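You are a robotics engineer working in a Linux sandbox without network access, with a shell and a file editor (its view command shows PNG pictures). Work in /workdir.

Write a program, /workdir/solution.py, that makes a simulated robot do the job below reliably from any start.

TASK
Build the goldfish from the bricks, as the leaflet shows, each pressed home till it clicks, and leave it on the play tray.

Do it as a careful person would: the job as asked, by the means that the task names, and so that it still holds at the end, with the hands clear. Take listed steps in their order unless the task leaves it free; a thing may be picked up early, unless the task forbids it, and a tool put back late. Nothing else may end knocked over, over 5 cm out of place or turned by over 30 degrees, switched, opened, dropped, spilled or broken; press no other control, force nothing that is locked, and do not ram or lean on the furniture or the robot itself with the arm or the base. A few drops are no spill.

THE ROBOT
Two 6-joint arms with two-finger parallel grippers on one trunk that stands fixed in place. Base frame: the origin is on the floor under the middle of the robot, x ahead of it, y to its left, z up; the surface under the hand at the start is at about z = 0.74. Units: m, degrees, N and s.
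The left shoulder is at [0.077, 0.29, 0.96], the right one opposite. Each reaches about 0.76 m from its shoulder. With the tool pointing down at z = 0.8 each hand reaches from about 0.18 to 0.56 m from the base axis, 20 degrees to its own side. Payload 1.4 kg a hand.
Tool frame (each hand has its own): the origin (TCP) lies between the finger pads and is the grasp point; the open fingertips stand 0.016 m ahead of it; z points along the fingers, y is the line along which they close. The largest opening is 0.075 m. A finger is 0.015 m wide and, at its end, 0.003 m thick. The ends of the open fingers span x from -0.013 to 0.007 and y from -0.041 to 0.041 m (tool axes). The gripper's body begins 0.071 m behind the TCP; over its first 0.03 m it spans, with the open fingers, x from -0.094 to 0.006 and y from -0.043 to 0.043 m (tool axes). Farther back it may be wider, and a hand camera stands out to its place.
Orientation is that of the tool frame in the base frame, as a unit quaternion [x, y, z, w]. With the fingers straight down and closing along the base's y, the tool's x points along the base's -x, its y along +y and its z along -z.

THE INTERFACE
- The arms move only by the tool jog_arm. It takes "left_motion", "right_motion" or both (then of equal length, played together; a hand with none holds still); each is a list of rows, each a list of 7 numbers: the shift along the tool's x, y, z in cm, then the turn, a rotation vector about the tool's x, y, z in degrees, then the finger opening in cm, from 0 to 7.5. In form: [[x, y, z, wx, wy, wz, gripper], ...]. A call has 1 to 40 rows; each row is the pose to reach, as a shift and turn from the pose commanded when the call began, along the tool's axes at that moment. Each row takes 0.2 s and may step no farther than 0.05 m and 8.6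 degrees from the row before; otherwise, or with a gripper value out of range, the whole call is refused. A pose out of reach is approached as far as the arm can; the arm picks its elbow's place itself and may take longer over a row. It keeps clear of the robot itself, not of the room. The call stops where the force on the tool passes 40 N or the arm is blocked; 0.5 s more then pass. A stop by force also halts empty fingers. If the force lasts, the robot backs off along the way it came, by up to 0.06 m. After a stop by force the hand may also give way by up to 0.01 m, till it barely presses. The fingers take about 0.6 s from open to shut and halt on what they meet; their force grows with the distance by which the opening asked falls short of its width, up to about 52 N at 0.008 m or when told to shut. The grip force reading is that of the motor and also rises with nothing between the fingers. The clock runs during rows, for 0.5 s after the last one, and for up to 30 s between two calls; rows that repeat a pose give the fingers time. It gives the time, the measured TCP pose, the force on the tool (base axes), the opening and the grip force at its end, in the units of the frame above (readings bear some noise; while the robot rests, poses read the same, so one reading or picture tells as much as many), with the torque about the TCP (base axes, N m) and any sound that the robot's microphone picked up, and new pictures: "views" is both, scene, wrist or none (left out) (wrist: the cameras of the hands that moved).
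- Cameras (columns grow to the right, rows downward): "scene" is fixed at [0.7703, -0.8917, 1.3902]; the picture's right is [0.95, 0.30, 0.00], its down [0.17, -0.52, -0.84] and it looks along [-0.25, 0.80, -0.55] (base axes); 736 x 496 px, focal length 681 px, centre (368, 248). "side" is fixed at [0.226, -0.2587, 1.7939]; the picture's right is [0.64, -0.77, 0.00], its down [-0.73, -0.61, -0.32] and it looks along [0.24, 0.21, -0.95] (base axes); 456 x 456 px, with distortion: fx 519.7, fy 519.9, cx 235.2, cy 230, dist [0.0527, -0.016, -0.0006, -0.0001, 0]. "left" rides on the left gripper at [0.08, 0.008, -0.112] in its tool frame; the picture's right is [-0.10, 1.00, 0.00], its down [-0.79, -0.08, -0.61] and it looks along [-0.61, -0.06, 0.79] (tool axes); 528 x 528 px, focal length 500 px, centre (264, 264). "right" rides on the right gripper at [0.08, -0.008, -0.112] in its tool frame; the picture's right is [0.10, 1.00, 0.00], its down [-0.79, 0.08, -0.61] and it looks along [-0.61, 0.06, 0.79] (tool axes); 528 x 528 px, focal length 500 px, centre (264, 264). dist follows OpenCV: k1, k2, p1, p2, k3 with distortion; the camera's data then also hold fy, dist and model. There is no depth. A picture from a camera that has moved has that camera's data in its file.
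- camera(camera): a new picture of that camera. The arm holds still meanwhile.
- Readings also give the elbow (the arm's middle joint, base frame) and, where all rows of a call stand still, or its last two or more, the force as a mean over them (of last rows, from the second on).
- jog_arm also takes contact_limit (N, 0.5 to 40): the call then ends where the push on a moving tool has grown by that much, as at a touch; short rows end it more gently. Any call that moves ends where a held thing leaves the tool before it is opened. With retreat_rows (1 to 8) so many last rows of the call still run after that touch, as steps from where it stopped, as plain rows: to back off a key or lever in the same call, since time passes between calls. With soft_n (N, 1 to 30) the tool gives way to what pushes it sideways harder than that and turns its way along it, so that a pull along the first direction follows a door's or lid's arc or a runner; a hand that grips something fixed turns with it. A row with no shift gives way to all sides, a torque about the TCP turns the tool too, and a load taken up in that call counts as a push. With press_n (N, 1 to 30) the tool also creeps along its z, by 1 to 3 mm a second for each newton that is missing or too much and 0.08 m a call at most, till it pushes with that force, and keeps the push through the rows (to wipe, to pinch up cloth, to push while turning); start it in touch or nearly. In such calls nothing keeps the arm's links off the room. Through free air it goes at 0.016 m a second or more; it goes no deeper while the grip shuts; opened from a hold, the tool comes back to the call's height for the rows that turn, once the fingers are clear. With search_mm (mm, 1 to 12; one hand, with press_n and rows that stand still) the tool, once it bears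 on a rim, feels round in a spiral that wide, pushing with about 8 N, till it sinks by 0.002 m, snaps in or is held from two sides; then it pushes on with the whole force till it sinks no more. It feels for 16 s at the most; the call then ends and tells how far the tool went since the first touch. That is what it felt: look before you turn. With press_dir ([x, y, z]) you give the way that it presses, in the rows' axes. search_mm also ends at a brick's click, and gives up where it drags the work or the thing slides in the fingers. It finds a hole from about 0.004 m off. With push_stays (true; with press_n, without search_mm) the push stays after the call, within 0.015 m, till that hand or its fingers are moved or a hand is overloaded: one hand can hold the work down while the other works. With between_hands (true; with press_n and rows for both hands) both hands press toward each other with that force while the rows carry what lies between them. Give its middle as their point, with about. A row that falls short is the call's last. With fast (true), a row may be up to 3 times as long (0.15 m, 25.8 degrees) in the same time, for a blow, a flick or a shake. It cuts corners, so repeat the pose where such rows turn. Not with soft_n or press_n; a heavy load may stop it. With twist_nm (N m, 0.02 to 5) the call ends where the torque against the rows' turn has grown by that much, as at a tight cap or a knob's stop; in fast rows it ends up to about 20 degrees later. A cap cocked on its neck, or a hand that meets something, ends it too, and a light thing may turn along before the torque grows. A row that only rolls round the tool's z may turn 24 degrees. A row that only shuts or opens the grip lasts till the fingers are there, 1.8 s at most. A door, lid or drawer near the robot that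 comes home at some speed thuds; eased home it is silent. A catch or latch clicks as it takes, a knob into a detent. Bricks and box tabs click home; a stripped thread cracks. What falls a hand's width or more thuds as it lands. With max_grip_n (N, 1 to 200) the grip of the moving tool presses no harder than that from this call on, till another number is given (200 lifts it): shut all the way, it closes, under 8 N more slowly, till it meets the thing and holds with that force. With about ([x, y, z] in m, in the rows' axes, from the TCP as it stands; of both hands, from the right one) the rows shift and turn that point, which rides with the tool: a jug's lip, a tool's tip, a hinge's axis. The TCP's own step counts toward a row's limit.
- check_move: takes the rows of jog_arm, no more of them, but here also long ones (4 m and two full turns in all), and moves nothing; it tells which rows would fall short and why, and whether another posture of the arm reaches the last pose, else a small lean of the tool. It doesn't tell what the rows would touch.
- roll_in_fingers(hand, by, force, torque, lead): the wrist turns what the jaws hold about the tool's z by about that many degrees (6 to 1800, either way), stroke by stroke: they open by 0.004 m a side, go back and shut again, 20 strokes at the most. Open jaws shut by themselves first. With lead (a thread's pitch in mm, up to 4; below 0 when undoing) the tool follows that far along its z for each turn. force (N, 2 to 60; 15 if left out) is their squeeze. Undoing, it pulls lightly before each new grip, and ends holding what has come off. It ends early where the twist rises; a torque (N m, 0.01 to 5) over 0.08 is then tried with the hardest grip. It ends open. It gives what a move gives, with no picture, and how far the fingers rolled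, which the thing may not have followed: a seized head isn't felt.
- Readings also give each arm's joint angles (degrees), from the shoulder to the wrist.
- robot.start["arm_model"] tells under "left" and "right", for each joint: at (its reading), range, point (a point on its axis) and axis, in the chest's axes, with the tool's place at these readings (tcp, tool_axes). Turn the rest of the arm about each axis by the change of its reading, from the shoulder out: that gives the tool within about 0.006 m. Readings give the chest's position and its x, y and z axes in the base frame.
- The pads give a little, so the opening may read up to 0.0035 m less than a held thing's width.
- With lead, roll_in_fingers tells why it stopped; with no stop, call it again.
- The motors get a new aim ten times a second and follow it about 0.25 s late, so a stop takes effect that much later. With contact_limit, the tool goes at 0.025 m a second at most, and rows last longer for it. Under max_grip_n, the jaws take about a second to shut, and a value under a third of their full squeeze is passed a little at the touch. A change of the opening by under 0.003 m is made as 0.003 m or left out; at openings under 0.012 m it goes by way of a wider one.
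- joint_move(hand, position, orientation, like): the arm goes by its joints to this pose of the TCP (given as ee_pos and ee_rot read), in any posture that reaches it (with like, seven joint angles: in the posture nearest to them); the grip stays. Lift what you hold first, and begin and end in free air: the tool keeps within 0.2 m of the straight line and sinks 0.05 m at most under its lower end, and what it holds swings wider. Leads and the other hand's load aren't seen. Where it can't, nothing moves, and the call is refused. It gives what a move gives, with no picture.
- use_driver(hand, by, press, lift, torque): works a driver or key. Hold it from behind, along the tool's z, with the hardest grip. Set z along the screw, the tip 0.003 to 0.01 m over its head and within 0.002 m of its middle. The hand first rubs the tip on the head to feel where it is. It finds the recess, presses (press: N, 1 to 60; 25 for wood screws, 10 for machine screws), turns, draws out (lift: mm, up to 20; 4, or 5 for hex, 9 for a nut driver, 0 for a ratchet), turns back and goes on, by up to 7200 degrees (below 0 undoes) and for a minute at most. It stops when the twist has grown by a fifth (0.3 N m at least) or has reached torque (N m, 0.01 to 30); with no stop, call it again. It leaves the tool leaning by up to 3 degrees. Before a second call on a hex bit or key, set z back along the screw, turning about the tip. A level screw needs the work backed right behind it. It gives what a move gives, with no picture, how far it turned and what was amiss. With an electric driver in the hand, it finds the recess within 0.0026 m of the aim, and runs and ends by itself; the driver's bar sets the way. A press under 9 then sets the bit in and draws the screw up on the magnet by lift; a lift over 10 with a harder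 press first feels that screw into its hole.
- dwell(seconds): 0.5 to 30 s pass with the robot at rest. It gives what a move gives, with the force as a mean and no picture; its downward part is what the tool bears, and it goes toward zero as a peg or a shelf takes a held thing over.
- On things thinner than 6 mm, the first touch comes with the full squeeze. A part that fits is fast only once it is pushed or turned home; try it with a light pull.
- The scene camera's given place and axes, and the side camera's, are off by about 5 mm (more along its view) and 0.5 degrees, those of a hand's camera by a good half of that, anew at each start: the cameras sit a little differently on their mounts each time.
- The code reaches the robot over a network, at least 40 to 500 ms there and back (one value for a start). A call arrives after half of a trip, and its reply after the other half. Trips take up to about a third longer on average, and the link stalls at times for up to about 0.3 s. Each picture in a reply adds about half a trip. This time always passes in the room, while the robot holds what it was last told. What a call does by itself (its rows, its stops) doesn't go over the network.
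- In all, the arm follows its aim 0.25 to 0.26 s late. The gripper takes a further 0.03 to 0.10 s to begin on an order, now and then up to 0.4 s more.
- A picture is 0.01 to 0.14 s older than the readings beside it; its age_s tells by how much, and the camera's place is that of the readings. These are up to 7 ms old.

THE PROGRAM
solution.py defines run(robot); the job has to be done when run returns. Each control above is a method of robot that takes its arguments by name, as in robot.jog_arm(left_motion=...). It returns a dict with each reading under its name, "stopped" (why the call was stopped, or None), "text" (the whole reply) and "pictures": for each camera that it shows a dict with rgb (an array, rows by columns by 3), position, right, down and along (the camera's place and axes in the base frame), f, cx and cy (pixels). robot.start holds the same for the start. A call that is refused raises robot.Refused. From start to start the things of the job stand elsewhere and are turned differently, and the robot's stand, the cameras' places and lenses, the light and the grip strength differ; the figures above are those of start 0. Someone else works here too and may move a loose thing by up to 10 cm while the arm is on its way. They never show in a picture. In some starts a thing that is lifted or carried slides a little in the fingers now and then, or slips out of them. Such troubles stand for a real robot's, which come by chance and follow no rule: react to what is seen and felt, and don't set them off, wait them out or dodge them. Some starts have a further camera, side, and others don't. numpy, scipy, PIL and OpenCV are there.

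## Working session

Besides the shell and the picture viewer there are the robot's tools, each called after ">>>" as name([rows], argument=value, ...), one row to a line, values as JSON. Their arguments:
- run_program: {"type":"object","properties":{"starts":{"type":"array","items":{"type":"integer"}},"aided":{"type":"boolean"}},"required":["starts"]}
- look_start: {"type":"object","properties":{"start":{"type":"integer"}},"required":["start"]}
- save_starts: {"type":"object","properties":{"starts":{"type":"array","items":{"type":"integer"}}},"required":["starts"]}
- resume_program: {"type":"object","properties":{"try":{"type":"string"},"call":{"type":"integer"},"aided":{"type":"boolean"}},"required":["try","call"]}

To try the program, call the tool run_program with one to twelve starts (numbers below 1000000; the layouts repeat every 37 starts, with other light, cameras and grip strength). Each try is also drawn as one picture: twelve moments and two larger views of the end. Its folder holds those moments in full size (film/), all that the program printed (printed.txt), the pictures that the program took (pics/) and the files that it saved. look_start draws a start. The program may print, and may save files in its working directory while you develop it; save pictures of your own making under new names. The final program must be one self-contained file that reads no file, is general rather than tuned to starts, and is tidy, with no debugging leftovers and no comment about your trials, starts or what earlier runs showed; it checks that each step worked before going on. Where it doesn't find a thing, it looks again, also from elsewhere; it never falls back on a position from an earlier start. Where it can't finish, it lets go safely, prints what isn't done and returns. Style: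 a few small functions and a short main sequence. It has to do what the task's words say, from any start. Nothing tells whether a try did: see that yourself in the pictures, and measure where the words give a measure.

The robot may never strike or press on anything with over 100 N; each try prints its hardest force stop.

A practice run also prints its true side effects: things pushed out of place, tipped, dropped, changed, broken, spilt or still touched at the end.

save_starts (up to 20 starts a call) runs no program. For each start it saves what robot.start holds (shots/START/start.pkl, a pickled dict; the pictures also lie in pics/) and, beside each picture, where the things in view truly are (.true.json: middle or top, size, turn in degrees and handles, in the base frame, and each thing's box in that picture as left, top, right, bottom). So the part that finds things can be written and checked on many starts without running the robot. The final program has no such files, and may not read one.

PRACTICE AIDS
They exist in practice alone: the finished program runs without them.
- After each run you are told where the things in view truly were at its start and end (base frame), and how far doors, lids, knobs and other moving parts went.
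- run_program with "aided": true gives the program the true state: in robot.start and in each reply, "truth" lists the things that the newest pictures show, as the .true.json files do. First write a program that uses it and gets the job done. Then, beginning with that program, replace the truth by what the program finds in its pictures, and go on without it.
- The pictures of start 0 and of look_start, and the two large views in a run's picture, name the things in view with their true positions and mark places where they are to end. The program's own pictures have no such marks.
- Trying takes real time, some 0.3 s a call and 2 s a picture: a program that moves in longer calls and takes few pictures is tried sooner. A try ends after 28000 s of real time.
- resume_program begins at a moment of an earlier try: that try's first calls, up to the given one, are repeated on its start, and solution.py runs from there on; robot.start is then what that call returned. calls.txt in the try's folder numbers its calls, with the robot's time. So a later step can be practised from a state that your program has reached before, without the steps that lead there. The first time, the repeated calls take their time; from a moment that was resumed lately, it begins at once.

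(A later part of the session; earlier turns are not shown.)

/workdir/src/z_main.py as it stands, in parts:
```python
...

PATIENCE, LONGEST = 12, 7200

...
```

```bash
cd /workdir && sed -i 's/^PATIENCE, LONGEST = 12, 7200/PATIENCE, LONGEST = 20, 7200/' src/z_main.py && ./build.sh && cat dev/e53.py && cat dev/trace.py && cat dev/sumr.py && cat dev/ts.sh
```

```text
"""planner-only run of the real main loop"""
from common import *
import solution as S, e13
from solution import *
out=[]; G={}
def take(job,b,route,good=None):
    a,g,src=route; g.wear(grips(b.shape)); job.scene.loose.remove(b); G['true'].remove(b); job.arm=a
    a.load=Brick(b.shape,inv(g.pose)); a.reply={**a.reply,a.hand+'_ee_pos':(src@g.pose)[:3,3]}; G['g']=g
    bl=blindness(job.scene,b,src,(src@g.pose)[None])[0]
    out.append(('R' if g not in grips(b.shape) else '')+f'{a.hand[0]}{g.tilt}'+'s'*g.by_stud+f'b{bl:.0f}'*int(bl>2)); return a
def put_down(sc,a,pose):
    b=Brick(a.load.shape,on_table(pose)); a.load=None; sc.loose.append(b); G['true'].append(b); out.append('>'); return b
class Seating:
    def __init__(s,sc,a,st): c=seat_costs(a,st,sc.base)[st.grips.index(G['g'])]-.7; out.append(f'({c:.0f})'*int(c>3.5)+' '); a.load=None
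    def finish(s): pass
class Done(Exception): pass
pr=S.plate_route
def plate_route(sc,t):
    r=pr(sc,t)
    if r: G['t']=t
    return r
def reach_model(job,a,g): raise Done
sp=S.shift_plate
def shift_plate(job,*a):
    try: sp(job,*a)
    except Done:
        sc=job.scene; sc.base=min(spins(BASE,G['t'])[:2 if len(sc.built)==1 else 1],key=workload(sc,job.left_to_do())); out.append('SHIFT ')
import copy
def recover(job): job.scene.loose=list(G['true']); G['snap']=copy.copy(job.scene); G['snap'].loose=list(G['true']); G['snap'].built=list(job.scene.built); out.append(f'!{len(job.done())+1} '); shift_plate(job)
for k in 'take put_down Seating plate_route reach_model shift_plate recover'.split(): setattr(S,k,globals()[k])
S.let_go=S.make_fast=lambda *a:None; S.print=lambda *a:None
stir=float(sys.argv[1]); rng=e13.rng=np.random.default_rng(int(stir*100))
for s in map(int,sys.argv[2:]):
    grips.cache_clear(); odd_grips.cache_clear(); plate_grips.cache_clear()
    job=e13.job_of(s); sc=job.scene; job.ready=True; G['true']=list(sc.loose); out.clear(); t=time.time(); shift_plate(job); ok=True
    while ok and job.left_to_do():
        st=job.next_step()
        if rng.random()<stir:
            b=[b for b in sc.loose if b.shape is st.shape][0]
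            for _ in range(50):
                p=frame(pos=turn('z',rng.uniform(0,360))@(rng.uniform(.04,.1),0,0))@b.pose@flat(0,0,0,rng.uniform(-30,30)); pts=apply(p,b.shape.edges[:,:3])
                if sc.on_tray(pts,.012) and clear_of(sc.things(b),pts,.006): b.pose=p; out.append('~'); break
        ok=persist(job,S.add_brick,st)
    print(s,'OK' if ok else 'FAILED',''.join(out),round(time.time()-t),flush=True)
    if not ok or out.count('>')>22 or ''.join(out).count('!')>2:
        sc=job.scene if not ok else G['snap']; im=np.full((400,700,3),200,np.uint8)
        def px(p): return np.int32(np.c_[350-p[:,1]*1000,720-p[:,0]*1000])
        cv2.polylines(im,[px(apply(sc.tray,TRAY_CORNERS))],True,0)
        if not ok: sc.loose=G['true']
        for sh,p in sc.things(): cv2.fillConvexPoly(im,cv2.convexHull(px(apply(p,sh.corners))),{'red':(200,0,0),'orange':(255,140,0),'yellow':(255,230,0),'green':(0,150,0),'light blue':(100,180,255),'blue':(0,0,200),'white':(255,255,255),'black':(0,0,0)}[sh.colour])
        sheet([im],1,f'/tmp/f_{s}.png')
    if not ok:
        sc.loose=list(G['true']); b=[b for b in sc.loose if b.shape is st.shape][0]; r=rescue_route(Scene(job.arms,sc.tray,np.eye(4)),b); print('  bare',r and (r[0].hand,r[1].yaw,r[1].tilt),b.pose[:2,3],yaw_of(b.pose),[np.degrees(untwist(frame(a.error))[3:]) for a in job.arms])
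        if r:
            need=apply(b.pose@r[1].pose,hand_points(r[1].width,r[1].wide,.002)); P=list(sc.plate_places(need)); print('  model in way',not clear_of(sc.built,apply(inv(sc.base),need)),len(P),sum(bool(pr(sc,p)) for p in P[::10]))
import sys as _sys, copy as _copy
_G = globals(); _R = {}
def say(*a): print(len(_R['r'].log) - 1, *a, flush=True, file=_R['f'])
def _wrap(owner, name, after=None, before=None):
    f = owner[name] if isinstance(owner, dict) else getattr(owner, name)
    def g(*a, **k):
        if before: before(*a, **k)
        try: r = f(*a, **k)
        except Trouble as e:
            if not getattr(e, 'told', 0): e.told = 1; say('TROUBLE in', name, e)
            raise
        if after: after(r, *a, **k)
        return r
    if isinstance(owner, dict): owner[name] = g
    else: setattr(owner, name, g)
def xy(p): return None if p is None else np.r_[p[:3, 3] * 1000, yaw_of(p), lean_of(p)].round(1)
def _state(job):
    sc = job.scene; sh = [s for s, _ in LEAFLET]
    if sc is None: return None
    return dict(tray=sc.tray, base=sc.base, built=[(sh.index(s), p) for s, p in sc.built[1:]], loose=[(sh.index(b.shape), b.pose, b.score) for b in sc.loose], hand=job.arm and job.arm.hand, merit=sc.merit,
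                arms={a.hand: dict(error=a.error, offset=a.offset.copy(), mount=a.mount, command=a.command, opening=a.opening, clicks=a.clicks, lags=a.lags.copy(), load=a.load and (sh.index(a.load.shape), a.load.pose, a.load.score)) for a in job.arms})
def _note(tag): _R['r'].note(tag, _state(_R['job']))
_wrap(Job, '__init__', lambda r, job, robot: _R.update(job=job))
_wrap(Arm, 'view', lambda r, a: _note('view'))
_wrap(Arm, 'play', lambda r, a, *x, **k: [say('   ', l) for l in extra(a.reply)[0] if not l.startswith('stops so')])
_wrap(Arm, 'level', lambda r, a, *x: say('level', a.hand, mm(frame(a.error))[3:], a.offset * 1e3, xy(r)))
_wrap(_G, 'fit', lambda r, *a, **k: _R.update(merit=round(r[1], 2), off=round(1000 * norm(np.cross(apply(r[0] - a[2], a[1][0][0].middle), unit((r[0] - a[0].pose)[:3, 3]))), 2)))
_wrap(_G, 'calibrate', lambda r, *a: say('mount', mm(r[0]), round(r[1], 2)))
_wrap(_G, 'find_tray', lambda r, *a: say('tray', xy(r[0]), round(r[1], 2)))
_wrap(_G, 'find_model', lambda r, *a: say('find_model', xy(r[0]), round(r[1], 2)))
_wrap(_G, 'note_bricks', lambda r, job, *a, **k: say('noted', job.arm.hand, len(job.scene.loose), 'of', len(job.left_to_do()), [(b.shape.name, round(float(b.score), 2)) for b in job.scene.loose if b.score < .68]))
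_wrap(_G, 'see_brick', lambda r, sc, v, b, pose, wide: say('  see', b.shape.name, mm(inv(pose) @ r), _R['merit']))
_wrap(_G, 'see_model'); _wrap(_G, 'see_load', lambda r, a, *x: say('    load', mm(inv(_R['lp']) @ a.load.pose), round(a.load.score, 2)), lambda a, *x: _R.update(lp=a.load.pose)); _wrap(_G, 'recover', None, lambda j, **k: (_note('recover'), say('RECOVER'))); _wrap(_G, 'fetch'); _wrap(_G, 'travel')
_wrap(_G, 'straddle', lambda r, sc, a, grip, *x: say('  straddled', mm(inv(grip.pose) @ inv(r) @ a.tool())))
_wrap(_G, 'take', lambda a, job, b, route, *x: say('  held', mm(route[1].pose @ a.load.pose), round(a.load.score, 2), a.width()),
      lambda job, b, route, *x: say(' take', b.shape.name, route[0].hand, 'yaw', round(yaw_of(route[1].pose @ flat(0, 0, 0, 90)) - 90), 'tilt', route[1].tilt, 'tip', route[1].tip * 1000, 'at', xy(route[2])))
_wrap(_G, 'put_down', None, lambda sc, a, pose, *x: say(' put_down', xy(pose)))
_wrap(_G, 'shift_plate', lambda r, job, *a: say('plate', xy(job.scene.base)))
_wrap(_G, 'add_brick', lambda r, job, st: say('DONE', len(job.scene.built) - 1, 'unclicked', job.unclicked(), 'merit', round(job.scene.merit, 2), 'clock', job.arm.reply['clock'], 'real', round(time.time() - _R['r'].t0)),
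      lambda job, st: (_note('step'), say('STEP', len(job.scene.built), st.shape.name)))
def _look(r, s, *a, **k):
    say('   ', _sys._getframe(2).f_code.co_name.replace('press', 'press_h')[:7].ljust(7), np.array([s.out * 1e3, s.across * 1e3, s.up * 1e3, s.gap * 1e3, s.turned, lean_of(inv(s.seat) @ s.brick)]), 'd', round(s.depth * 1e3, 2), 'm', round(s.arm.load.score, 2), round(s.scene.merit, 2), 'F', (s.arm.reply.get(s.arm.hand + '_mean force') or s.arm.value('ft_force'))[2])
_wrap(Seating, 'look', _look)
_wrap(Seating, 'come_near', lambda r, s: say('  attempt aim', round(s.aim * 1e3, 1), round(s.drift * 1e3, 2), 'away', s.arm.axes() @ s.away, 'side', s.side, 'q', s.arm.joints().round()))
_wrap(_G, 'tamp', lambda r, job, spot, w: r and say(' tamped', (spot[:2] / PITCH + (5, 3)).round(1), round(spot[2] * 1000), 'clasp' if w else 'tip', 'unclicked', job.unclicked()))
_wrap(_G, 'feel_for_stud', lambda r, a: say('  felt', a.width()))
_wrap(_G, 'rescue_route', lambda r, *a: say('  rescue')); _wrap(_G, 'make_room', None, lambda *a: say('MAKE ROOM')); _wrap(_G, 'prepare'); _wrap(_G, 'check_latest', lambda r, job: say('  checked', _R['merit'], _R['off'], job.unclicked())); _wrap(Seating, 'find_seat'); _wrap(_G, 'free_hand')
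_wrap(_G, 'note_stray', lambda r, job, v, s: say('strays', [(b.shape.name, round(float(b.score), 2), xy(b.pose)) for b in job.scene.loose if b.astray() or b.score < .7]))
_run = run
def run(robot):
    robot = _R['r'] = Tap(robot); _R['f'] = open('trace.txt', 'w')
    try: _run(robot)
    except Exception: traceback.print_exc(file=_sys.stdout)
    finally: robot.save(); print('BUILT', _R['job'].scene and len(_R['job'].scene.built) - 1)
import sys,glob,re
for d in sorted(glob.glob(f'/workdir/runs/{sys.argv[1]}*')):
    L=open(d+'/trace.txt').read().split('\n'); out=[]; att=0; c0=None; tr=[]
    for l in L:
        w=l.split()
        if len(w)<2: continue
        if w[1]=='STEP' and c0 is None: c0=int(w[0])
        if w[1]=='attempt': att+=1
        if w[1]=='TROUBLE': tr.append(f'{w[0]}:'+' '.join(w[3:])[:70])
        if w[1]=='DONE': out.append(f'{w[2]}@{c0}:{int(w[0])-c0}'+'*'*(att-1)); att=0; c0=None
    print(d.split('/')[-1],' '.join(out)); print('    ',' | '.join(tr))
#!/bin/sh
# seating lines only; runs of line_up shortened to the last
/workdir/dev/tr.sh $1 $2 $3 | grep -v ' see \|stops so far\|straddled' | sed 's/ m 0\.[0-9]* 0\.[0-9]*//' | awk '{ if ($2=="line_up") {n++; l=$0} else { if (n) print l, "x" n; n=0; print } }' | cut -c1-105
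```

```bash
cd /workdir/dev && (timeout 540 python e53.py 0.15 0 1 2 3 4 5 6 7 8 9 10 11 12 13 14 15 16 17 18 > /tmp/a.log 2>&1 &) ; timeout 540 python e53.py 0.15 19 20 21 22 23 24 25 26 27 28 29 30 31 32 33 34 35 36 > /tmp/b.log 2>&1; sleep 5; cut -c1-200 /tmp/a.log /tmp/b.log | awk '{n=gsub(/>/,">"); m=gsub(/!/,"!"); k=gsub(/SHIFT/,"SHIFT"); print $1,$2,"moves",n,"setbacks",m,"shifts",k}'
```

```text
0 OK moves 7 setbacks 0 shifts 0
1 OK moves 5 setbacks 0 shifts 1
2 OK moves 4 setbacks 0 shifts 1
3 OK moves 4 setbacks 0 shifts 0
4 OK moves 4 setbacks 0 shifts 0
5 OK moves 7 setbacks 0 shifts 1
6 OK moves 3 setbacks 0 shifts 1
7 OK moves 1 setbacks 0 shifts 0
8 OK moves 1 setbacks 0 shifts 0
9 OK moves 5 setbacks 0 shifts 0
10 OK moves 8 setbacks 0 shifts 1
11 OK moves 6 setbacks 0 shifts 1
12 OK moves 3 setbacks 0 shifts 0
13 OK moves 7 setbacks 0 shifts 0
14 OK moves 5 setbacks 0 shifts 0
15 OK moves 5 setbacks 0 shifts 0
16 OK moves 1 setbacks 0 shifts 0
17 OK moves 5 setbacks 0 shifts 1
19 OK moves 4 setbacks 0 shifts 1
20 OK moves 7 setbacks 0 shifts 0
21 OK moves 6 setbacks 0 shifts 0
22 OK moves 6 setbacks 0 shifts 1
23 OK moves 0 setbacks 0 shifts 0
24 OK moves 7 setbacks 0 shifts 0
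25 OK moves 4 setbacks 0 shifts 0
26 OK moves 1 setbacks 0 shifts 0
27 OK moves 0 setbacks 0 shifts 1
28 OK moves 1 setbacks 0 shifts 1
29 OK moves 4 setbacks 0 shifts 0
30 OK moves 5 setbacks 0 shifts 0
31 OK moves 10 setbacks 0 shifts 1
32 OK moves 0 setbacks 0 shifts 1
33 OK moves 2 setbacks 0 shifts 1
34 OK moves 3 setbacks 0 shifts 0
35 OK moves 5 setbacks 0 shifts 0
36 OK moves 6 setbacks 0 shifts 0
```

```bash
cd /workdir && awk 'length>120 {print FILENAME": "FNR": "$0}' src/*.py; grep -n "length" src/*.py; cat /tmp/a.log | tail -1 | cut -c1-100
```

```text
src/b2_find.py: 108:                 share, shape) for share, pose, shape in guesses[:600 if thorough else 48] if share > guesses[0][0] - 0.3]
src/b2_find.py: 110:     for pose, _, share, shape in sorted(guesses, key=lambda guess: -guess[1] * (guess[2] + 0.5))[:20 if thorough else 6]:
src/b2_find.py: 117:     return [turn('z', yaw) for yaw in ([0] if shape is EYE else np.arange(0, shape.period, 3 if shape is BASE else 7.5))]
src/b2_find.py: 162:         way = [eye + ray * (height - eye[2]) / min(ray[2], -0.05) for height in TRAY_TOP + np.arange(0.12, 0.02, -0.018)]
src/b2_find.py: 186:     return max([hit] + [fit(view, alone(shape), hit[0] @ hop, doubt, others, 8) for hop in HOPS[1:] if shape is not EYE],
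src/d_plan.py: 72:             found += [Grip(yaw, tilt, (0, 0, shape.height + 0.0002), 2 * STUD_RADIUS, 1.5 + abs(tilt) / 10, 0.009, -0.0035)
src/d_plan.py: 249:     """Arm and grip for pressing the model down at a spot, with the fingertips or by its sides; None if it is covered."""
src/e_scene.py: 27:         return abs(along) < TRAY_HALF[0] + 0.12 and -TRAY_HALF[1] - 0.15 < beyond < TRAY_HALF[1] + 0.01 and height > -0.008
src/f_job.py: 135:     scene.merge([brick for brick in seen if clear_of([(BASE, scene.base)], brick.pose[None, :3, 3], 0.004)], job.wanted())
src/g_handle.py: 146:     scene.base = straddle(scene, job.use(arm), grip, scene.base, lambda view, pose, _: see_model(scene, view, (), [pose]))
src/g_handle.py: 150:     """Slides the base plate over the tray, off the needed points, or if the arms can work on it much better elsewhere."""
src/a_geom.py:87:    def __init__(self, colour, length, width, plates, form='box'):
src/a_geom.py:88:        self.colour, self.length, self.width, self.form = colour, length, width, form
src/a_geom.py:89:        self.name = f"{colour} {width}x{length} " + {'box': '', 'round': 'round ', 'slope': 'sloped '}[form] \
src/a_geom.py:91:        a, b, h = length * PITCH / 2 - SEAM, width * PITCH / 2 - SEAM, plates * PLATE
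src/a_geom.py:95:        self.period = 360 if form == 'slope' else 180 if length > width else 90 if length > 1 else 30
src/a_geom.py:96:        self.studs = np.array([((i - (length - 1) / 2) * PITCH, (j - (width - 1) / 2) * PITCH)
src/a_geom.py:97:                               for i in range(1 if form == 'slope' else length) for j in range(width)])
src/a_geom.py:102:            edges += [circle(0, 0, z, a, 24 * length) for z in (0, h)]
src/a_geom.py:118:        tubes = [circle((i - length / 2) * PITCH, (j - width / 2) * PITCH, 0, radius, 16)
src/a_geom.py:119:                 for i, j, radius in product(range(1, length), range(1, width), TUBE_RADII) if form != 'round']
src/b2_find.py:218:    sizes = np.bincount(labels[blue > 0], minlength=count)
src/c_arm.py:51:    length = np.clip(np.hypot(out, up), 0.05, UPPER_ARM + FOREARM - 0.0012)
src/c_arm.py:52:    elbow = np.arccos((length ** 2 - UPPER_ARM ** 2 - FOREARM ** 2) / (2 * UPPER_ARM * FOREARM)) + ELBOW_SET
src/c_arm.py:53:    shoulder = np.arctan2(out, up) - np.arccos((UPPER_ARM ** 2 + length ** 2 - FOREARM ** 2) / (2 * UPPER_ARM * length))
src/d_plan.py:64:        length, width = 2 * shape.extent[:2][::-1 if yaw % 180 else 1]
src/d_plan.py:67:        shifts = (0, -0.008, 0.008) if length > 0.04 else (0, -0.002, 0.002) if length < 0.02 else (0,)
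src/d_plan.py:82:        length, width = 2 * shape.extent[:2][::-1 if yaw % 180 else 1]
src/d_plan.py:85:        inside = min(length / norm(way[:2]), height / abs(way[2])) / 2
src/d_plan.py:87:            + [((0.005 - length / 2) * unit(way * (1, 1, 0)), 3)] * (shape.form != 'round')
18 OK SHIFT l23 l16 l2>r16 r23 r16 l16 l23 r16 l23 r16 l23 r16 r23>l23 ~r16>l23 r23>l16s(4) r23 l9>l
```

```bash
cd /workdir && cat src/a_geom.py src/c_arm.py
```

```text
"""Builds the brick goldfish on the blue base plate with two soft arms and their hand cameras."""
from contextlib import suppress
from functools import cache
from itertools import permutations, product

import cv2
import numpy as np
from numpy.linalg import inv, norm
from scipy.spatial.transform import Rotation

# ---------------------------------------------------------------- frames

UP = np.array([0.0, 0.0, 1.0])


def frame(rot=np.eye(3), pos=(0, 0, 0)):
    pose = np.eye(4)
    pose[:3, :3], pose[:3, 3] = rot, pos
    return pose


def turn(axes, degrees):
    return Rotation.from_euler(axes, degrees, degrees=True).as_matrix()


def flat(x, y, z, yaw=0.0):
    return frame(turn('z', yaw), (x, y, z))


def twist(step):
    return frame(Rotation.from_rotvec(step[3:]).as_matrix(), step[:3])


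def untwist(pose):
    return np.r_[pose[:3, 3], Rotation.from_matrix(pose[:3, :3]).as_rotvec()]


def apply(pose, points):
    return points @ pose[:3, :3].T + pose[:3, 3]


def raised(pose, height):
    return flat(0, 0, height) @ pose


def yaw_of(pose):
    return np.degrees(np.arctan2(pose[1, 0], pose[0, 0]))


def lean_of(pose):
    return np.degrees(np.arccos(np.clip(pose[2, 2], -1, 1)))


def unit(vector):
    return vector / norm(vector)


def wrap(angle, period=360.0):
    return (angle + period / 2) % period - period / 2


def segment(a, b, step=0.002):
    """Points on a straight edge, each with the edge's direction."""
    a, b = np.array(a, float), np.array(b, float)
    count = max(int(norm(b - a) / step), 1)
    along = (np.arange(count)[:, None] + 0.5) / count
    return np.hstack([a + along * (b - a), np.tile((b - a) / norm(b - a), (count, 1))])


def circle(x, y, z, radius, count):
    a = (np.arange(count) + 0.5) * 2 * np.pi / count
    return np.stack([x + radius * np.cos(a), y + radius * np.sin(a), z + 0 * a,
                     -np.sin(a), np.cos(a), 0 * a], 1)


# ---------------------------------------------------------------- bricks

PITCH, PLATE, SEAM, FACETED = 0.016, 0.0064, 0.00025, 0.983
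STUD_HEIGHT, STUD_RADIUS, STUD_BORE = 0.004, 0.00468, 0.00288
WALL, TUBE_RADII = 0.0028, (0.0048, 0.0065)
TRAY_TOP, TRAY_HALF = 0.744, np.array([0.317, 0.137])


class Shape:
    """A kind of brick. Origin: the middle of its underside; a slope runs down toward +x."""

    def __init__(self, colour, length, width, plates, form='box'):
        self.colour, self.length, self.width, self.form = colour, length, width, form
        self.name = f"{colour} {width}x{length} " + {'box': '', 'round': 'round ', 'slope': 'sloped '}[form] \
            + ('plate' if plates == 1 else 'brick')
        a, b, h = length * PITCH / 2 - SEAM, width * PITCH / 2 - SEAM, plates * PLATE
        a, b = (FACETED * a, FACETED * b) if form == 'round' else (a, b)
        self.height, self.extent = h, np.array([a, b, (h + STUD_HEIGHT) / 2])
        self.middle = self.extent * UP
        self.period = 360 if form == 'slope' else 180 if length > width else 90 if length > 1 else 30
        self.studs = np.array([((i - (length - 1) / 2) * PITCH, (j - (width - 1) / 2) * PITCH)
                               for i in range(1 if form == 'slope' else length) for j in range(width)])
        self.cylinders = np.array([(x, y, STUD_RADIUS, h, h + STUD_HEIGHT) for x, y in self.studs]
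                                  + [(0, 0, a, 0, h)] * (form == 'round'))
        edges, planes = [], []
        if form == 'round':
            edges += [circle(0, 0, z, a, 24 * length) for z in (0, h)]
            self.corners = np.vstack(edges)[::3, :3]
        else:
            front = [(a, PLATE), (PITCH - SEAM - a, h)] if form == 'slope' else [(a, h)]
            profile = [(-a, 0), (a, 0), *front, (-a, h)]
            planes += [(0, 1, 0, b), (0, -1, 0, b)]
            for (x0, z0), (x1, z1) in zip(profile, profile[1:] + profile[:1]):
                edges += [segment((x0, y, z0), (x1, y, z1)) for y in (-b, b)]
                edges.append(segment((x0, -b, z0), (x0, b, z0)))
                normal = np.array([z1 - z0, 0, x0 - x1]) / np.hypot(z1 - z0, x0 - x1)
                planes.append((*normal, normal @ (x0, 0, z0)))
            self.corners = np.array([(x, y, z) for x, z in profile for y in (-b, b)])
        for x, y in self.studs:
            edges += [circle(x, y, h + STUD_HEIGHT, STUD_RADIUS, 16), circle(x, y, h, STUD_RADIUS, 16),
                      circle(x, y, h + STUD_HEIGHT, STUD_BORE, 16)]
        self.edges, self.planes = np.vstack(edges), np.array(planes)
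        tubes = [circle((i - length / 2) * PITCH, (j - width / 2) * PITCH, 0, radius, 16)
                 for i, j, radius in product(range(1, length), range(1, width), TUBE_RADII) if form != 'round']
        self.hollow = np.vstack([self.edges[self.edges[:, 2] == 0] * (1 - WALL / a, 1 - WALL / b, 1, 1, 1, 1), *tubes])

    def outline(self, eye):
        """The fixed edges, and the flanks of the round parts as they show from `eye`."""
        x, y, radius, low, high = self.cylinders.T
        bearing = np.arctan2(eye[1] - y, eye[0] - x)
        spread = np.arccos(np.minimum(radius / np.hypot(eye[0] - x, eye[1] - y), 1))
        edges = [self.edges] + [self.hollow] * int(eye[2] < 0)
        for a in (bearing - spread, bearing + spread):
            for share in (np.arange(8) + 0.5) / 8:
                keep = (high - low > 0.005) | (int(share * 8) % 4 == 2)
                edges.append(np.stack([x + radius * np.cos(a), y + radius * np.sin(a),
                                       low + share * (high - low), 0 * a, 0 * a, 1 + 0 * a], 1)[keep])
        return np.vstack(edges)

    def hides(self, points, eye, grow):
        """Which of the points this brick, grown by `grow`, covers as seen from `eye`."""
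        ray, (x, y, radius, low, high) = eye - points + 1e-9, self.cylinders.T
        dx, dy = points[:, :1] - x, points[:, 1:2] - y
        a, b = ray[:, :1] ** 2 + ray[:, 1:2] ** 2, dx * ray[:, :1] + dy * ray[:, 1:2]
        root = np.sqrt(np.maximum(b * b - a * (dx * dx + dy * dy - (radius + grow) ** 2), 0))
        below, above = (low - grow - points[:, 2:]) / ray[:, 2:], (high + grow - points[:, 2:]) / ray[:, 2:]
        enter = np.maximum((-b - root) / a, np.minimum(below, above)).clip(0)
        leave = np.minimum((-b + root) / a, np.maximum(below, above)).clip(None, 1)
        hidden = (enter < leave).any(1)
        if len(self.planes):
            rate = ray @ self.planes[:, :3].T
            cross = (self.planes[:, 3] + grow - points @ self.planes[:, :3].T) / rate
            hidden |= np.where(rate < 0, cross, 0).max(1).clip(0) < np.where(rate > 0, cross, 1).min(1).clip(None, 1)
        return hidden

    def touches(self, points, grow):
        """Whether any of the points lies in this brick, grown by `grow`."""
        points = points[(np.abs(points - self.middle) < self.extent + grow).all(1)]
        if not len(points):
            return False
        x, y, radius, low, high = self.cylinders.T
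        inside = (np.hypot(points[:, :1] - x, points[:, 1:2] - y) < radius + grow) \
            & (points[:, 2:] > low - grow) & (points[:, 2:] < high + grow)
        return inside.any() or (len(self.planes) > 0
                                and (points @ self.planes[:, :3].T < self.planes[:, 3] + grow).all(1).any())


def squared(pose):
    """The pose without its lean, if that is slight."""
    return flat(*pose[:3, 3], yaw_of(pose)) if lean_of(pose) < 5 else pose


def on_table(pose):
    return flat(*pose[:2, 3], TRAY_TOP, yaw_of(pose))


def spins(shape, pose):
    """All poses in which the brick looks the same."""
    return np.array([pose @ flat(0, 0, 0, yaw) for yaw in range(0, 360, shape.period)])


BASE = Shape('blue', 10, 6, 1)
ORANGE_SLOPE = Shape('orange', 2, 2, 3, 'slope')
EYE = Shape('black', 1, 1, 3, 'round')


def seat(column, level, yaw=0.0, row=3.0):
    """A place on the base plate: the brick's middle in studs from the corner, its underside in plates."""
    return flat((column - 5) * PITCH, (row - 3) * PITCH, (level + 1) * PLATE, yaw)


LEAFLET = [
    (Shape('green', 2, 2, 3, 'round'), seat(2, 0)),
    (Shape('light blue', 3, 2, 3), seat(5.5, 0)),
    (Shape('green', 2, 2, 1, 'round'), seat(2, 3)),
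    (Shape('white', 4, 2, 1), seat(5, 3)),
    (Shape('orange', 4, 2, 3), seat(3, 4)),
    (Shape('orange', 3, 2, 3), seat(6.5, 4)),
    (Shape('yellow', 4, 2, 1), seat(5, 7, 90)),
    (Shape('orange', 4, 2, 1), seat(2, 7)),
    (Shape('orange', 3, 2, 1), seat(7.5, 7)),
    (ORANGE_SLOPE, seat(3, 8, 180)),
    (Shape('orange', 2, 2, 3), seat(5, 8)),
    (Shape('red', 2, 2, 3, 'slope'), seat(1, 8)),
    (Shape('white', 2, 1, 3), seat(6.5, 8, 90)),
    (EYE, seat(7.5, 8, row=2.5)),
    (EYE, seat(7.5, 8, row=3.5)),
    (Shape('red', 3, 2, 3, 'slope'), seat(4.5, 11, 180)),
    (ORANGE_SLOPE, seat(7, 11)),
]




# ---------------------------------------------------------------- the arms

HANDS = ('left', 'right')
ROOT = {'left': np.array([0.06, 0.3, 0.96]), 'right': np.array([0.06, -0.3, 0.96])}
UPPER_ARM, FOREARM, WRIST, HAND = 0.264, 0.2522, 0.0741, 0.1662
FINGER_SET, SHOULDER_SET, ELBOW_SET, FINGERTIP = 0.044, 0.02, np.radians(13.76), 0.016
# Joints, in degrees: bearing, shoulder, elbow, wrist pitch, wrist side, roll.
LOWEST, HIGHEST = np.array([-140, -60, 20, -87, -87, -117]), np.array([140, 117, 170, 87, 87, 117])
RESERVE = np.array([10, 10, 17, 6, 15, 12])
STIFFNESS = np.array([80, 75, 75, 10, 10, 10])
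LAG = np.array([0.28, 0.65, 0.5, 0.45, 0.6, 0.35])
RUN_UP = np.array([0, 2.2, 0, 2.0, 2.4, 2.0])
WIDEST = 0.075


class Trouble(Exception):
    """A step didn't work out."""


class Stopped(Trouble):
    """The robot ended a move by itself."""


def forward(hand, joints):
    bearing, shoulder, elbow, pitch, side, roll = np.radians(joints)
    out = np.array([np.cos(bearing), np.sin(bearing), 0])

    def link(angle):
        return np.sin(angle) * out + np.cos(angle) * UP

    total = shoulder + elbow + pitch
    z = np.cos(side) * link(total) + np.sin(side) * np.array([-out[1], out[0], 0])
    x = np.cos(roll) * link(total + np.pi / 2) + np.sin(roll) * np.cross(z, link(total + np.pi / 2))
    wrist = ROOT[hand] + SHOULDER_SET * out + UPPER_ARM * link(shoulder) \
        + FOREARM * link(shoulder + elbow - ELBOW_SET) + WRIST * link(total)
    return frame(np.stack([x, np.cross(z, x), z], 1), wrist + HAND * z + FINGER_SET * x)


def inverse(hand, poses):
    """Joints for one or many tool poses; beyond reach, those of the stretched arm."""
    x, z = poses[..., :3, 0], poses[..., :3, 2]
    wrist = poses[..., :3, 3] - FINGER_SET * x - HAND * z - ROOT[hand]
    bearing = np.arctan2(wrist[..., 1], wrist[..., 0])
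    c, s = np.cos(bearing), np.sin(bearing)
    (x_out, x_side, x_up), (z_out, z_side, z_up), (out, _, up) = (
        (v[..., 0] * c + v[..., 1] * s, v[..., 1] * c - v[..., 0] * s, v[..., 2]) for v in (x, z, wrist))
    total, side = np.arctan2(z_out, z_up) % (2 * np.pi), np.arcsin(np.clip(z_side, -1, 1))
    out, up = out - SHOULDER_SET - WRIST * np.sin(total), up - WRIST * np.cos(total)
    length = np.clip(np.hypot(out, up), 0.05, UPPER_ARM + FOREARM - 0.0012)
    elbow = np.arccos((length ** 2 - UPPER_ARM ** 2 - FOREARM ** 2) / (2 * UPPER_ARM * FOREARM)) + ELBOW_SET
    shoulder = np.arctan2(out, up) - np.arccos((UPPER_ARM ** 2 + length ** 2 - FOREARM ** 2) / (2 * UPPER_ARM * length))
    roll = np.arctan2(x_side / np.cos(side), x_out * np.cos(total) - x_up * np.sin(total))
    return np.degrees(np.stack([bearing, shoulder, elbow, total - shoulder - elbow, side, roll], -1))


def leeway(hand, poses):
    """How far the joints keep from their limits, as a share of what they should keep in reserve."""
    joints = inverse(hand, poses)
    return (np.minimum(joints - LOWEST, HIGHEST - joints) / RESERVE).min(-1)


def jacobian(hand, joints, point):
    """How a point that rides with the tool shifts, and how the tool turns, for each radian of each joint."""
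    here, columns = inv(forward(hand, joints)), []
    for step in np.eye(6) * 0.01:
        change = forward(hand, joints + step) @ here
        columns.append(np.r_[apply(change, point) - point, untwist(change)[3:]] / np.radians(0.01))
    return np.array(columns).T


def pointing(yaw, tilt):
    """Fingers down, the camera looking toward `yaw`, then tilted so that they point that way too."""
    return turn('ZY', [yaw, -tilt]) @ np.diag([-1.0, 1.0, -1.0])


def between(hand, start, end, stride):
    """Even steps in the joints, none of which shifts the tool by much more than `stride`."""
    step = untwist(inv(forward(hand, start)) @ forward(hand, end))
    count = int(max(norm(step[:3]), norm(step[3:]) / 3, np.abs(end - start).max() / 200) / stride) + 1
    return [start + (end - start) * k / count for k in range(1, count + 1)]


class Arm:
    """One arm. Its poses are the readings, put right by what its camera has shown against the base plate."""

    def __init__(self, robot, hand):
        self.robot, self.hand, self.reply = robot, hand, robot.start
        self.error, self.offset, self.mount = np.eye(3), np.zeros(3), np.eye(4)
        self.command, self.adrift, self.lags = self.joints(), False, np.array([LAG, LAG])
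        self.opening, self.load, self.clicks = WIDEST, None, 0

    def value(self, name):
        return self.reply[f'{self.hand}_{name}']

    def width(self):
        return self.value('grip_width')

    def reading(self):
        return frame(Rotation.from_quat(self.value('ee_rot')).as_matrix(), self.value('ee_pos'))

    def joints(self):
        return inverse(self.hand, self.reading())

    def swing(self, poses):
        x, y = poses[..., :2, 3].reshape(-1, 2).mean(0) - ROOT[self.hand][:2]
        return np.array([(x, -y, 0), (y, x, 0), (0, 0, np.hypot(x, y))]) / np.hypot(x, y)

    def tool(self, joints=None):
        pose = frame(pos=self.offset) @ (self.reading() if joints is None else forward(self.hand, joints))
        return frame(self.swing(pose) @ self.error @ self.swing(pose).T @ pose[:3, :3], pose[:3, 3])

    def as_read(self, poses):
        """What the readings would be with the tool at one or many poses."""
        read, swing = poses.copy(), self.swing(poses)
        read[..., :3, :3] = swing @ self.error.T @ swing.T @ poses[..., :3, :3]
        read[..., :3, 3] -= self.offset
        return read

    def joints_for(self, pose):
        return inverse(self.hand, self.as_read(pose)).clip(LOWEST, HIGHEST)

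    def level(self, pose, yaw=None):
        """Learns from the base plate, which lies flat on the tray but was seen at `pose`; returns where it is then."""
        seen, swing = inv(self.tool()) @ pose, self.swing(self.tool())
        fix = turn('z', yaw_of(pose) if yaw is None else yaw) @ pose[:3, :3].T
        self.error = swing.T @ fix @ swing @ self.error
        self.offset[2] += TRAY_TOP - (self.tool() @ seen)[2, 3]
        return self.tool() @ seen

    def carried(self):
        return [(self.load.shape, self.tool() @ self.load.pose)] if self.load else []

    def view(self):
        picture = (self.reply.get('pictures') or {}).get(self.hand) \
            or self.robot.camera(camera=self.hand)['pictures'][self.hand]
        view = View(picture, self.tool() @ self.mount)
        view.cover_hand(self.mount, self.width())
        return view

    def reset(self):
        """In free air: makes the commanded pose, from which all rows count, a known one."""
        self.command, self.adrift = self.joints().clip(LOWEST + 1, HIGHEST - 1), False
        pose = forward(self.hand, self.command)
        self.reply = self.robot.joint_move(hand=self.hand, position=pose[:3, 3].tolist(),
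                                           orientation=Rotation.from_matrix(pose[:3, :3]).as_quat().tolist())

    def play(self, path, opening=None, look=False):
        """Commands the joint positions one after another, in as many rows and calls as they need."""
        self.opening = self.opening if opening is None else float(np.clip(opening, 0, WIDEST))
        path = np.clip([self.command, *path], LOWEST, HIGHEST)
        path = [joints for start, end in zip(path, path[1:]) for joints in between(self.hand, start, end, 0.04)]
        while path:
            batch, path, back = path[:40], path[40:], inv(forward(self.hand, self.command))
            steps = [untwist(back @ forward(self.hand, joints)) for joints in batch]
            rows = [np.r_[step[:3] * 100, np.degrees(step[3:]), self.opening * 100].tolist() for step in steps]
            options = {'views': 'wrist'} if look and not path else {}
            self.reply = self.robot.jog_arm(**{f'{self.hand}_motion': rows}, **options)
            self.command = batch[-1]
            heard = ' '.join(line for line in self.reply['text'].splitlines() if line.startswith('heard'))
            self.clicks += heard.count('click') - heard.count('pop')
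            if self.reply['stopped'] or 'out of reach' in self.reply['text']:
                self.command, self.adrift = self.joints(), True
                raise Stopped(f"the {self.hand} arm was stopped: {self.reply['stopped'] or 'out of reach'}")

    def glide(self, path, opening=None, look=False, stride=0.032):
        """Moves through the joint positions, leading each joint by as much as its friction holds it back."""
        at, lead, rows, commands = self.joints(), np.zeros(6), [], []
        for start, end in zip([at, *path], path):
            steps = [start, *between(self.hand, start, end, stride)]
            rows += [*steps[1:-1], 0.35 * steps[-2] + 0.65 * end, end]
        for joints in rows + rows[-1:]:
            moving = np.abs(joints - at) > 0.15
            lead, at = np.where(moving, LAG * np.sign(joints - at), lead), np.where(moving, joints, at)
            commands.append(joints + lead)
        self.play(commands, opening, look)

    def move(self, *poses, opening=None, look=False):
        self.glide([self.joints_for(pose) for pose in poses], opening, look, stride=0.014)

    def grip(self, opening):
        """Works the fingers once the arm bears on nothing; returns how wide they stand then."""
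        if np.abs(self.command - self.joints()).max() > 2:
            self.relax()
        with suppress(Stopped):
            self.play([self.joints()] * 4, opening)
        return self.width()

    def axes(self):
        """As rows: outward in the plane of the arm, across that plane, and up."""
        return turn('z', self.joints()[0]).T

    def rates(self, point):
        """How a point shifts (m) and the tool turns (degrees) in these axes, for each degree of each joint."""
        shift, spin = np.split(jacobian(self.hand, self.joints(), point - self.offset), 2)
        return np.vstack([np.radians(self.axes() @ shift), self.axes() @ spin])

    def nudge(self, turns, sides):
        """Turns joints by less than they stick: each backs off to the given side and comes in with a run-up."""
        sides, goal, which = sides * (turns != 0), self.joints() + turns, (np.int8(sides > 0), range(6))
        self.play([goal + sides * (share * RUN_UP - self.lags[which]) for share in (1, 0.7, 0.3, 0, 0)], look=True)
        short = np.clip(sides * (self.joints() - goal), -0.3, 0.3)
        self.lags[which] = np.clip(self.lags[which] + 0.3 * short, 0.4 * LAG, 1.6 * LAG)

    def bear(self, point, shift, force):
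        """Shifts a point within the plane of the arm and then pushes there; both are given as (outward, up)."""
        rates, turns = self.rates(point), np.zeros(6)
        turns[1:4] = np.linalg.solve(rates[[0, 2, 4], 1:4], [*shift, 0])
        there = self.joints() + turns
        push = np.degrees(np.degrees(force @ rates[[0, 2]]) / STIFFNESS)
        if shift[1]:
            there += LAG * np.clip(turns / 0.3, -1, 1)
            path = [*np.linspace(self.command, there, 4)[1:], there + push / 2]
        else:
            path = np.linspace(self.command, there + push, 5)[1:-1]
        self.play([*path, there + push, there + push], look=True)

    def press(self, pose, point, force):
        """Holds the tool to a pose while it pushes straight down at a point."""
        goal = self.joints_for(pose) - np.degrees(np.degrees(force * self.rates(point)[2]) / STIFFNESS)
        with suppress(Stopped):
            self.play([*np.linspace(self.command, goal, 5)[1:], goal], look=True)

    def relax(self):
        with suppress(Stopped):
            self.play(np.linspace(self.command, self.joints(), 3)[1:])
```

```bash
cd /workdir && cat src/b2_find.py; sed -n 66,76p src/d_plan.py
```

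```text
# ---------------------------------------------------------------- finding things

# Range of hue and least saturation, with the tray taken as neutral grey.
HUES = {'red': (-15, 12, 0.4), 'orange': (12, 32, 0.48), 'yellow': (32, 55, 0.58), 'green': (95, 165, 0.25),
        'light blue': (175, 212, 0.2), 'blue': (212, 245, 0.3)}
PATCHY = ('white', 'black')  # Shade or glare makes parts of these look like the tray.
TRAY_CORNERS = np.array([(1, 1, 0), (-1, 1, 0), (-1, -1, 0), (1, -1, 0)]) * (*TRAY_HALF, 0)
HOPS = [flat(i * PITCH, j * PITCH, 0) for i, j in product((0, -1, 1), repeat=2)]


class Brick:
    """A loose brick, with how surely it was recognised."""

    def __init__(self, shape, pose, score=1.0):
        self.shape, self.pose, self.score = shape, pose, score

    def astray(self):
        return lean_of(self.pose) > 10 or self.pose[2, 3] > TRAY_TOP + 0.006


def from_above(view):
    """The picture as a camera straight over the table would show things that lie on it."""
    size, height, focal = np.array([400, 240]), 10.0, 2500.0
    pose = frame(np.array([[0, 1, 0], [1, 0, 0], [0, 0, -1]]), (0.5, 0, TRAY_TOP + height))
    corners = apply(flat(0.5, 0, TRAY_TOP), TRAY_CORNERS)
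    wanted = apply(inv(pose), corners)[:, :2] / height * focal + size / 2 - 0.5
    warp = cv2.getPerspectiveTransform(np.float32(view.show(corners)), np.float32(wanted))
    rgb = cv2.warpPerspective(cv2.GaussianBlur(view.rgb, (0, 0), 0.7), warp, size, borderMode=cv2.BORDER_REPLICATE)
    above = View({'rgb': rgb, 'f': focal, 'cx': size[0] / 2, 'cy': size[1] / 2}, pose)
    above.free = cv2.warpPerspective(view.free, warp, size)
    return above


def find_tray(view):
    """The tray's pose, its y axis pointing away from the robot, and how clearly its rim shows."""
    above = from_above(view)
    rim = np.vstack([segment(a, b, 0.008) for a, b in zip(TRAY_CORNERS, np.roll(TRAY_CORNERS, 1, 0))])
    hits = (slide(above, rim, flat(0.5, 0, TRAY_TOP, yaw), 80) for yaw in np.arange(-150, -30, 1.0))
    return max(hits, key=merit_of)


def silhouette(view, points, grow=0):
    mask, hull = np.zeros_like(view.free), cv2.convexHull(np.round(view.show(points)).astype(np.int32))
    cv2.fillConvexPoly(mask, hull, 1)
    return cv2.polylines(mask, [hull], True, 1, 2 * grow + 1)


def colour_masks(view, tray):
    """For each brick colour, the pixels that have it."""
    rgb = cv2.GaussianBlur(view.rgb, (0, 0), 1)
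    grid = np.mgrid[-0.9:0.9:60j, -0.85:0.85:25j, 0:1].reshape(3, -1).T * (*TRAY_HALF, 0)
    spots = view.show(apply(tray, grid))[None]
    shades = sample(rgb, spots)[sample(view.free, spots) > 0] + 1.0
    shades = shades[shades.max(1) < 1.6 * shades.min(1)]
    grey = np.median(shades, 0) if len(shades) > 10 else np.array([155, 143, 131])
    hue, saturation, value = cv2.split(cv2.cvtColor((rgb / grey).astype(np.float32), cv2.COLOR_RGB2HSV))
    hue = (hue + 60) % 360 - 60
    masks = {name: (low < hue) & (hue <= high) & (saturation > least) for name, (low, high, least) in HUES.items()}
    neutral = ((saturation < 0.2) & (view.free > 0)).astype(np.float32)
    window = (int(30 / max(view.pose[2, 3] - TRAY_TOP, 0.1)),) * 2
    around = cv2.blur(value * neutral, window) / (cv2.blur(neutral, window) + 1e-6)
    masks['white'] = (saturation < 0.17) & (value > 1.17 * around)
    masks['black'] = (saturation < 0.4) & (value < 0.58 * around)
    masks = {name: cv2.morphologyEx(np.uint8(mask) & view.free, cv2.MORPH_OPEN, np.ones((3, 3)))
             for name, mask in masks.items()}
    return {name: cv2.morphologyEx(mask, cv2.MORPH_CLOSE, np.ones((7, 7) if name in PATCHY else (3, 3)))
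            for name, mask in masks.items()}


def overlays(view, blob, shape, rotations, floor=TRAY_TOP, veiled=0):
    """For each rotation, the brick's pose on the floor that covers the blob best, and the share of it explained."""
    left, top, width, height = cv2.boundingRect(blob)
    eye, pad = view.pose[:3, 3], max(width, height, 100) // 2
    field = np.where(blob, 1, (veiled - 1.0) * (0.1 if shape.colour in PATCHY else 1)) * view.free
    field = np.pad(np.float32(field), pad)[top:top + height + 2 * pad, left:left + width + 2 * pad]

    def under(pixel, rotation):
        ray, level = view.ray(pixel), floor + np.abs(rotation[2]) @ shape.extent
        return frame(rotation, eye + ray * (level - eye[2]) / min(ray[2], -0.05) - rotation @ shape.middle)

    middle = np.array([left + width / 2, top + height / 2])
    for rotation in rotations:
        corners = view.show(apply(under(middle, rotation), shape.corners))
        size = np.ceil(np.ptp(corners, axis=0)[::-1]).astype(int) + 1
        if (size <= field.shape).all():
            stamp = np.zeros(size, np.float32)
            cv2.fillConvexPoly(stamp, cv2.convexHull(np.round(corners - corners.min(0)).astype(np.int32)), 1)
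            _, best, _, spot = cv2.minMaxLoc(cv2.matchTemplate(field, stamp, cv2.TM_CCORR))
            yield best / blob.sum(), under(middle + spot + (left - pad, top - pad) - corners.min(0), rotation)


def accounted(view, blob, shape, pose):
    """The share of the picture's edges, where the brick covers the blob, that are the brick's."""
    edges, off = visible_edges(view, alone(shape), pose), np.ones_like(blob)
    ends = [view.show(apply(pose, edges[:, :3] + along * edges[:, 3:])) for along in (-0.0011, 0.0011)]
    cv2.polylines(off, list(np.round(np.stack(ends, 1)).astype(np.int32)), False, 0)
    patch = cv2.dilate(blob & silhouette(view, apply(pose, shape.edges[:, :3]), 3), np.ones((5, 5))) > 0
    strength = view.edge_maps()[:, patch].max(0) ** 2
    return strength @ np.exp(-cv2.distanceTransform(off, cv2.DIST_L2, 3)[patch] ** 2 / 8) / (strength.sum() + 1e-6)


def explain(view, blob, guesses, thorough=False):
    """The likeliest brick, or None, given guesses of how much of a blob a shape explains at a pose."""
    guesses = sorted((guess for guess in guesses if guess[0] > 0.15), key=lambda guess: -guess[0])
    guesses = [(*slide(view, visible_edges(view, alone(shape), pose), pose, 16 if shape.colour in PATCHY else 6),
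                share, shape) for share, pose, shape in guesses[:600 if thorough else 48] if share > guesses[0][0] - 0.3]
    bricks = []
    for pose, _, share, shape in sorted(guesses, key=lambda guess: -guess[1] * (guess[2] + 0.5))[:20 if thorough else 6]:
        pose, merit = fit(view, alone(shape), pose, LOOSE if thorough else [0.004] * 3 + [0.015, 0.015, 0.1])
        bricks.append(Brick(shape, pose, merit and merit * (share + 0.5) * accounted(view, blob, shape, pose) / 0.8))
    return max(bricks, key=lambda brick: brick.score, default=None)


def upright(shape):
    return [turn('z', yaw) for yaw in ([0] if shape is EYE else np.arange(0, shape.period, 3 if shape is BASE else 7.5))]


@cache
def tumbled(shape):
    """Rotations, about 15 degrees apart, for all the ways in which a brick may have come to lie."""
    found = []
    for lean in range(0, 181, 15):
        count = 1 if shape is EYE else max(round(shape.period / 90 * np.ceil(5.9 * np.sin(np.radians(lean % 180)))), 1)
        found += [(yaw, lean, spin * shape.period / count) for yaw in range(0, 360, 12) for spin in range(count)]
    return turn('ZYZ', found)


def blobs_of(view, mask):
    """The patches of a mask that show whole."""
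    for contour in cv2.findContours(mask, cv2.RETR_EXTERNAL, cv2.CHAIN_APPROX_SIMPLE)[0]:
        blob = cv2.drawContours(np.zeros_like(mask), [contour], 0, 1, -1)
        if blob.sum() > 60 and (cv2.dilate(blob, np.ones((9, 9))) > view.free).sum() <= 25:
            yield blob


def detect(view, mask, shapes):
    """The bricks of these shapes that a colour's mask shows upright on the table."""
    bricks, blobs = [], list(blobs_of(view, mask))
    while blobs and shapes:
        blob = blobs.pop()
        guesses = [(*guess, shape) for shape in shapes for guess in overlays(view, blob, shape, upright(shape))]
        brick = explain(view, blob, guesses)
        if brick and brick.score > 0.52:
            bricks.append(brick)
            rest = np.uint8(blob > silhouette(view, apply(brick.pose, brick.shape.corners), 4))
            if 0.25 < rest.sum() / blob.sum() < 0.85:
                blobs += blobs_of(view, rest)
    return bricks


def detect_stray(view, mask, shape, things):
    """What a colour's mask shows of a brick that lies any way round, on the table or on the known things."""
    veiled, eye = np.zeros_like(mask), view.pose[:3, 3]
    for other, pose in things:
        outline = silhouette(view, apply(pose, other.edges[:, :3]), 3) * (other is not BASE)
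        alike = other.colour == shape.colour or (mask & outline).sum() > 0.5 * (view.free & outline).sum()
        veiled, mask = veiled | outline, mask & (1 - outline * alike)
    for blob in blobs_of(view, cv2.morphologyEx(mask, cv2.MORPH_OPEN, np.ones((5, 5)))):
        ray = view.ray(cv2.findNonZero(blob).mean((0, 1)))
        way = [eye + ray * (height - eye[2]) / min(ray[2], -0.05) for height in TRAY_TOP + np.arange(0.12, 0.02, -0.018)]
        floors = [point[2] - shape.extent[2] for point in way if not clear_of(things, point[None], 0.018)]
        guesses = [(*guess, shape) for floor in [TRAY_TOP] + floors
                   for guess in overlays(view, blob, shape, tumbled(shape), floor, veiled)]
        brick = explain(view, blob, guesses, thorough=True)
        if brick and brick.score > 0.58:
            yield brick


def likeness(view, masks, parts, pose, others=(), fuss=1):
    """The share of the picture that has the colour which the parts give it, less `fuss` times the share that hasn't."""
    votes, neutral = np.zeros(view.free.shape, np.int8), 1 - np.max([masks[colour] for colour in HUES], axis=0)
    masks = {**masks, **dict.fromkeys(PATCHY, neutral), 'light blue': masks['light blue'] | masks['blue']}
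    for shape, place in parts:
        covered = silhouette(view, apply(pose @ place, shape.corners)) > 0
        np.copyto(votes, masks[shape.colour].view(np.int8) * (1 + fuss) - fuss, where=covered)
    for shape, place in others:
        votes[silhouette(view, apply(place, shape.edges[:, :3])) > 0] = 0
    return (votes * view.free).mean()


def fit_brick(view, shape, pose, doubt, others, **search):
    """Like `fit`, for one brick that may lie well off the pose. Its edges fit fairly well a stud beside it, too."""
    hit = fit(view, alone(shape), pose, doubt, others, **search)
    return max([hit] + [fit(view, alone(shape), hit[0] @ hop, doubt, others, 8) for hop in HOPS[1:] if shape is not EYE],
               key=merit_of)


def fit_model(view, masks, parts, guess, others=(), trust=0.7):
    """Like `fit`, for the base plate with its bricks. Edges fit about as well a stud farther on, so colours decide."""
    pose, merit = fit(view, parts, guess, LOOSE, others, 30, (-3, 0, 3))
    for _ in range(6):
        hop = max(HOPS, key=lambda hop: likeness(view, masks, parts, pose @ hop, others)
                  - trust * norm((pose @ hop - guess)[:2, 3]))
        if hop is HOPS[0]:
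            break
        hit = fit(view, parts, pose @ hop, LOOSE, others, 6)
        if hit[1] < 0.97 * merit:
            break
        pose, merit = hit
    return pose, merit


def cast_about(view, parts, guess, others):
    """The pose of the model that fits best within about a stud and some degrees of the guess."""
    edges, thirds = visible_edges(view, parts, guess, others), np.array([-1, 0, 1]) * PITCH / 3
    starts = [slide(view, edges, guess @ flat(*change), 24)
              for change in product(thirds, thirds, (-0.004, 0, 0.004), (-2, 0, 2))]
    hits = [fit(view, parts, start, LOOSE, others, 6) for start, _ in sorted(starts, key=merit_of)[-5:]]
    return max(hits, key=merit_of)[0]


def blue_places(view, masks, tray):
    """The poses at which the base plate would best cover the blue that shows on the tray."""
    blue = masks['blue'] & silhouette(view, apply(tray, TRAY_CORNERS * (1.2, 1.4, 1)))
    count, labels = cv2.connectedComponents(cv2.dilate(blue, np.ones((15, 15))))
    sizes = np.bincount(labels[blue > 0], minlength=count)
    if sizes.max() < 300:
        return []
    points = cv2.findNonZero(blue & (sizes[labels] > 0.2 * sizes.max()))
    blob = cv2.fillConvexPoly(np.zeros_like(blue), cv2.convexHull(points), 1)
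    return [pose for _, pose in sorted(overlays(view, blob, BASE, upright(BASE)), key=lambda guess: -guess[0])[:2]]


def find_model(view, tray, parts, last, others=()):
    """Like `fit_model`, but the model may stand anywhere on the tray, facing roughly as it last did."""
    masks = colour_masks(view, tray)
    guesses = [max(spins(BASE, place), key=lambda pose: pose[:3, 0] @ last[:3, 0])
               for place in blue_places(view, masks, tray)]
    hits = [fit_model(view, masks, parts, guess, others, trust=0) for guess in guesses]
    near = fit_model(view, masks, parts, cast_about(view, parts, last, others), others, trust=0.2)
    return max([near, *hits],
               key=lambda hit: (hit[1] + 0.04 * (hit is near)) * likeness(view, masks, parts, hit[0], others))
        heights = [0.0012] if shape.height == PLATE or by_lip else [0.007] if shape is EYE else [0.007, 0.011]
        shifts = (0, -0.008, 0.008) if length > 0.04 else (0, -0.002, 0.002) if length < 0.02 else (0,)
        for tilt, height, shift in product(TILTS, heights, shifts):
            tip = turn('z', yaw) @ (shift, 0, height)
            found.append(Grip(yaw, tilt, tip, width, 0.3 * (height > 0.01) + 0.4 * (width > 0.04) + 2 * bool(by_lip)))
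        if shape is EYE:
            found += [Grip(yaw, tilt, (0, 0, shape.height + 0.0002), 2 * STUD_RADIUS, 1.5 + abs(tilt) / 10, 0.009, -0.0035)
                      for tilt in TILTS if abs(tilt) < 20]
    return found
```

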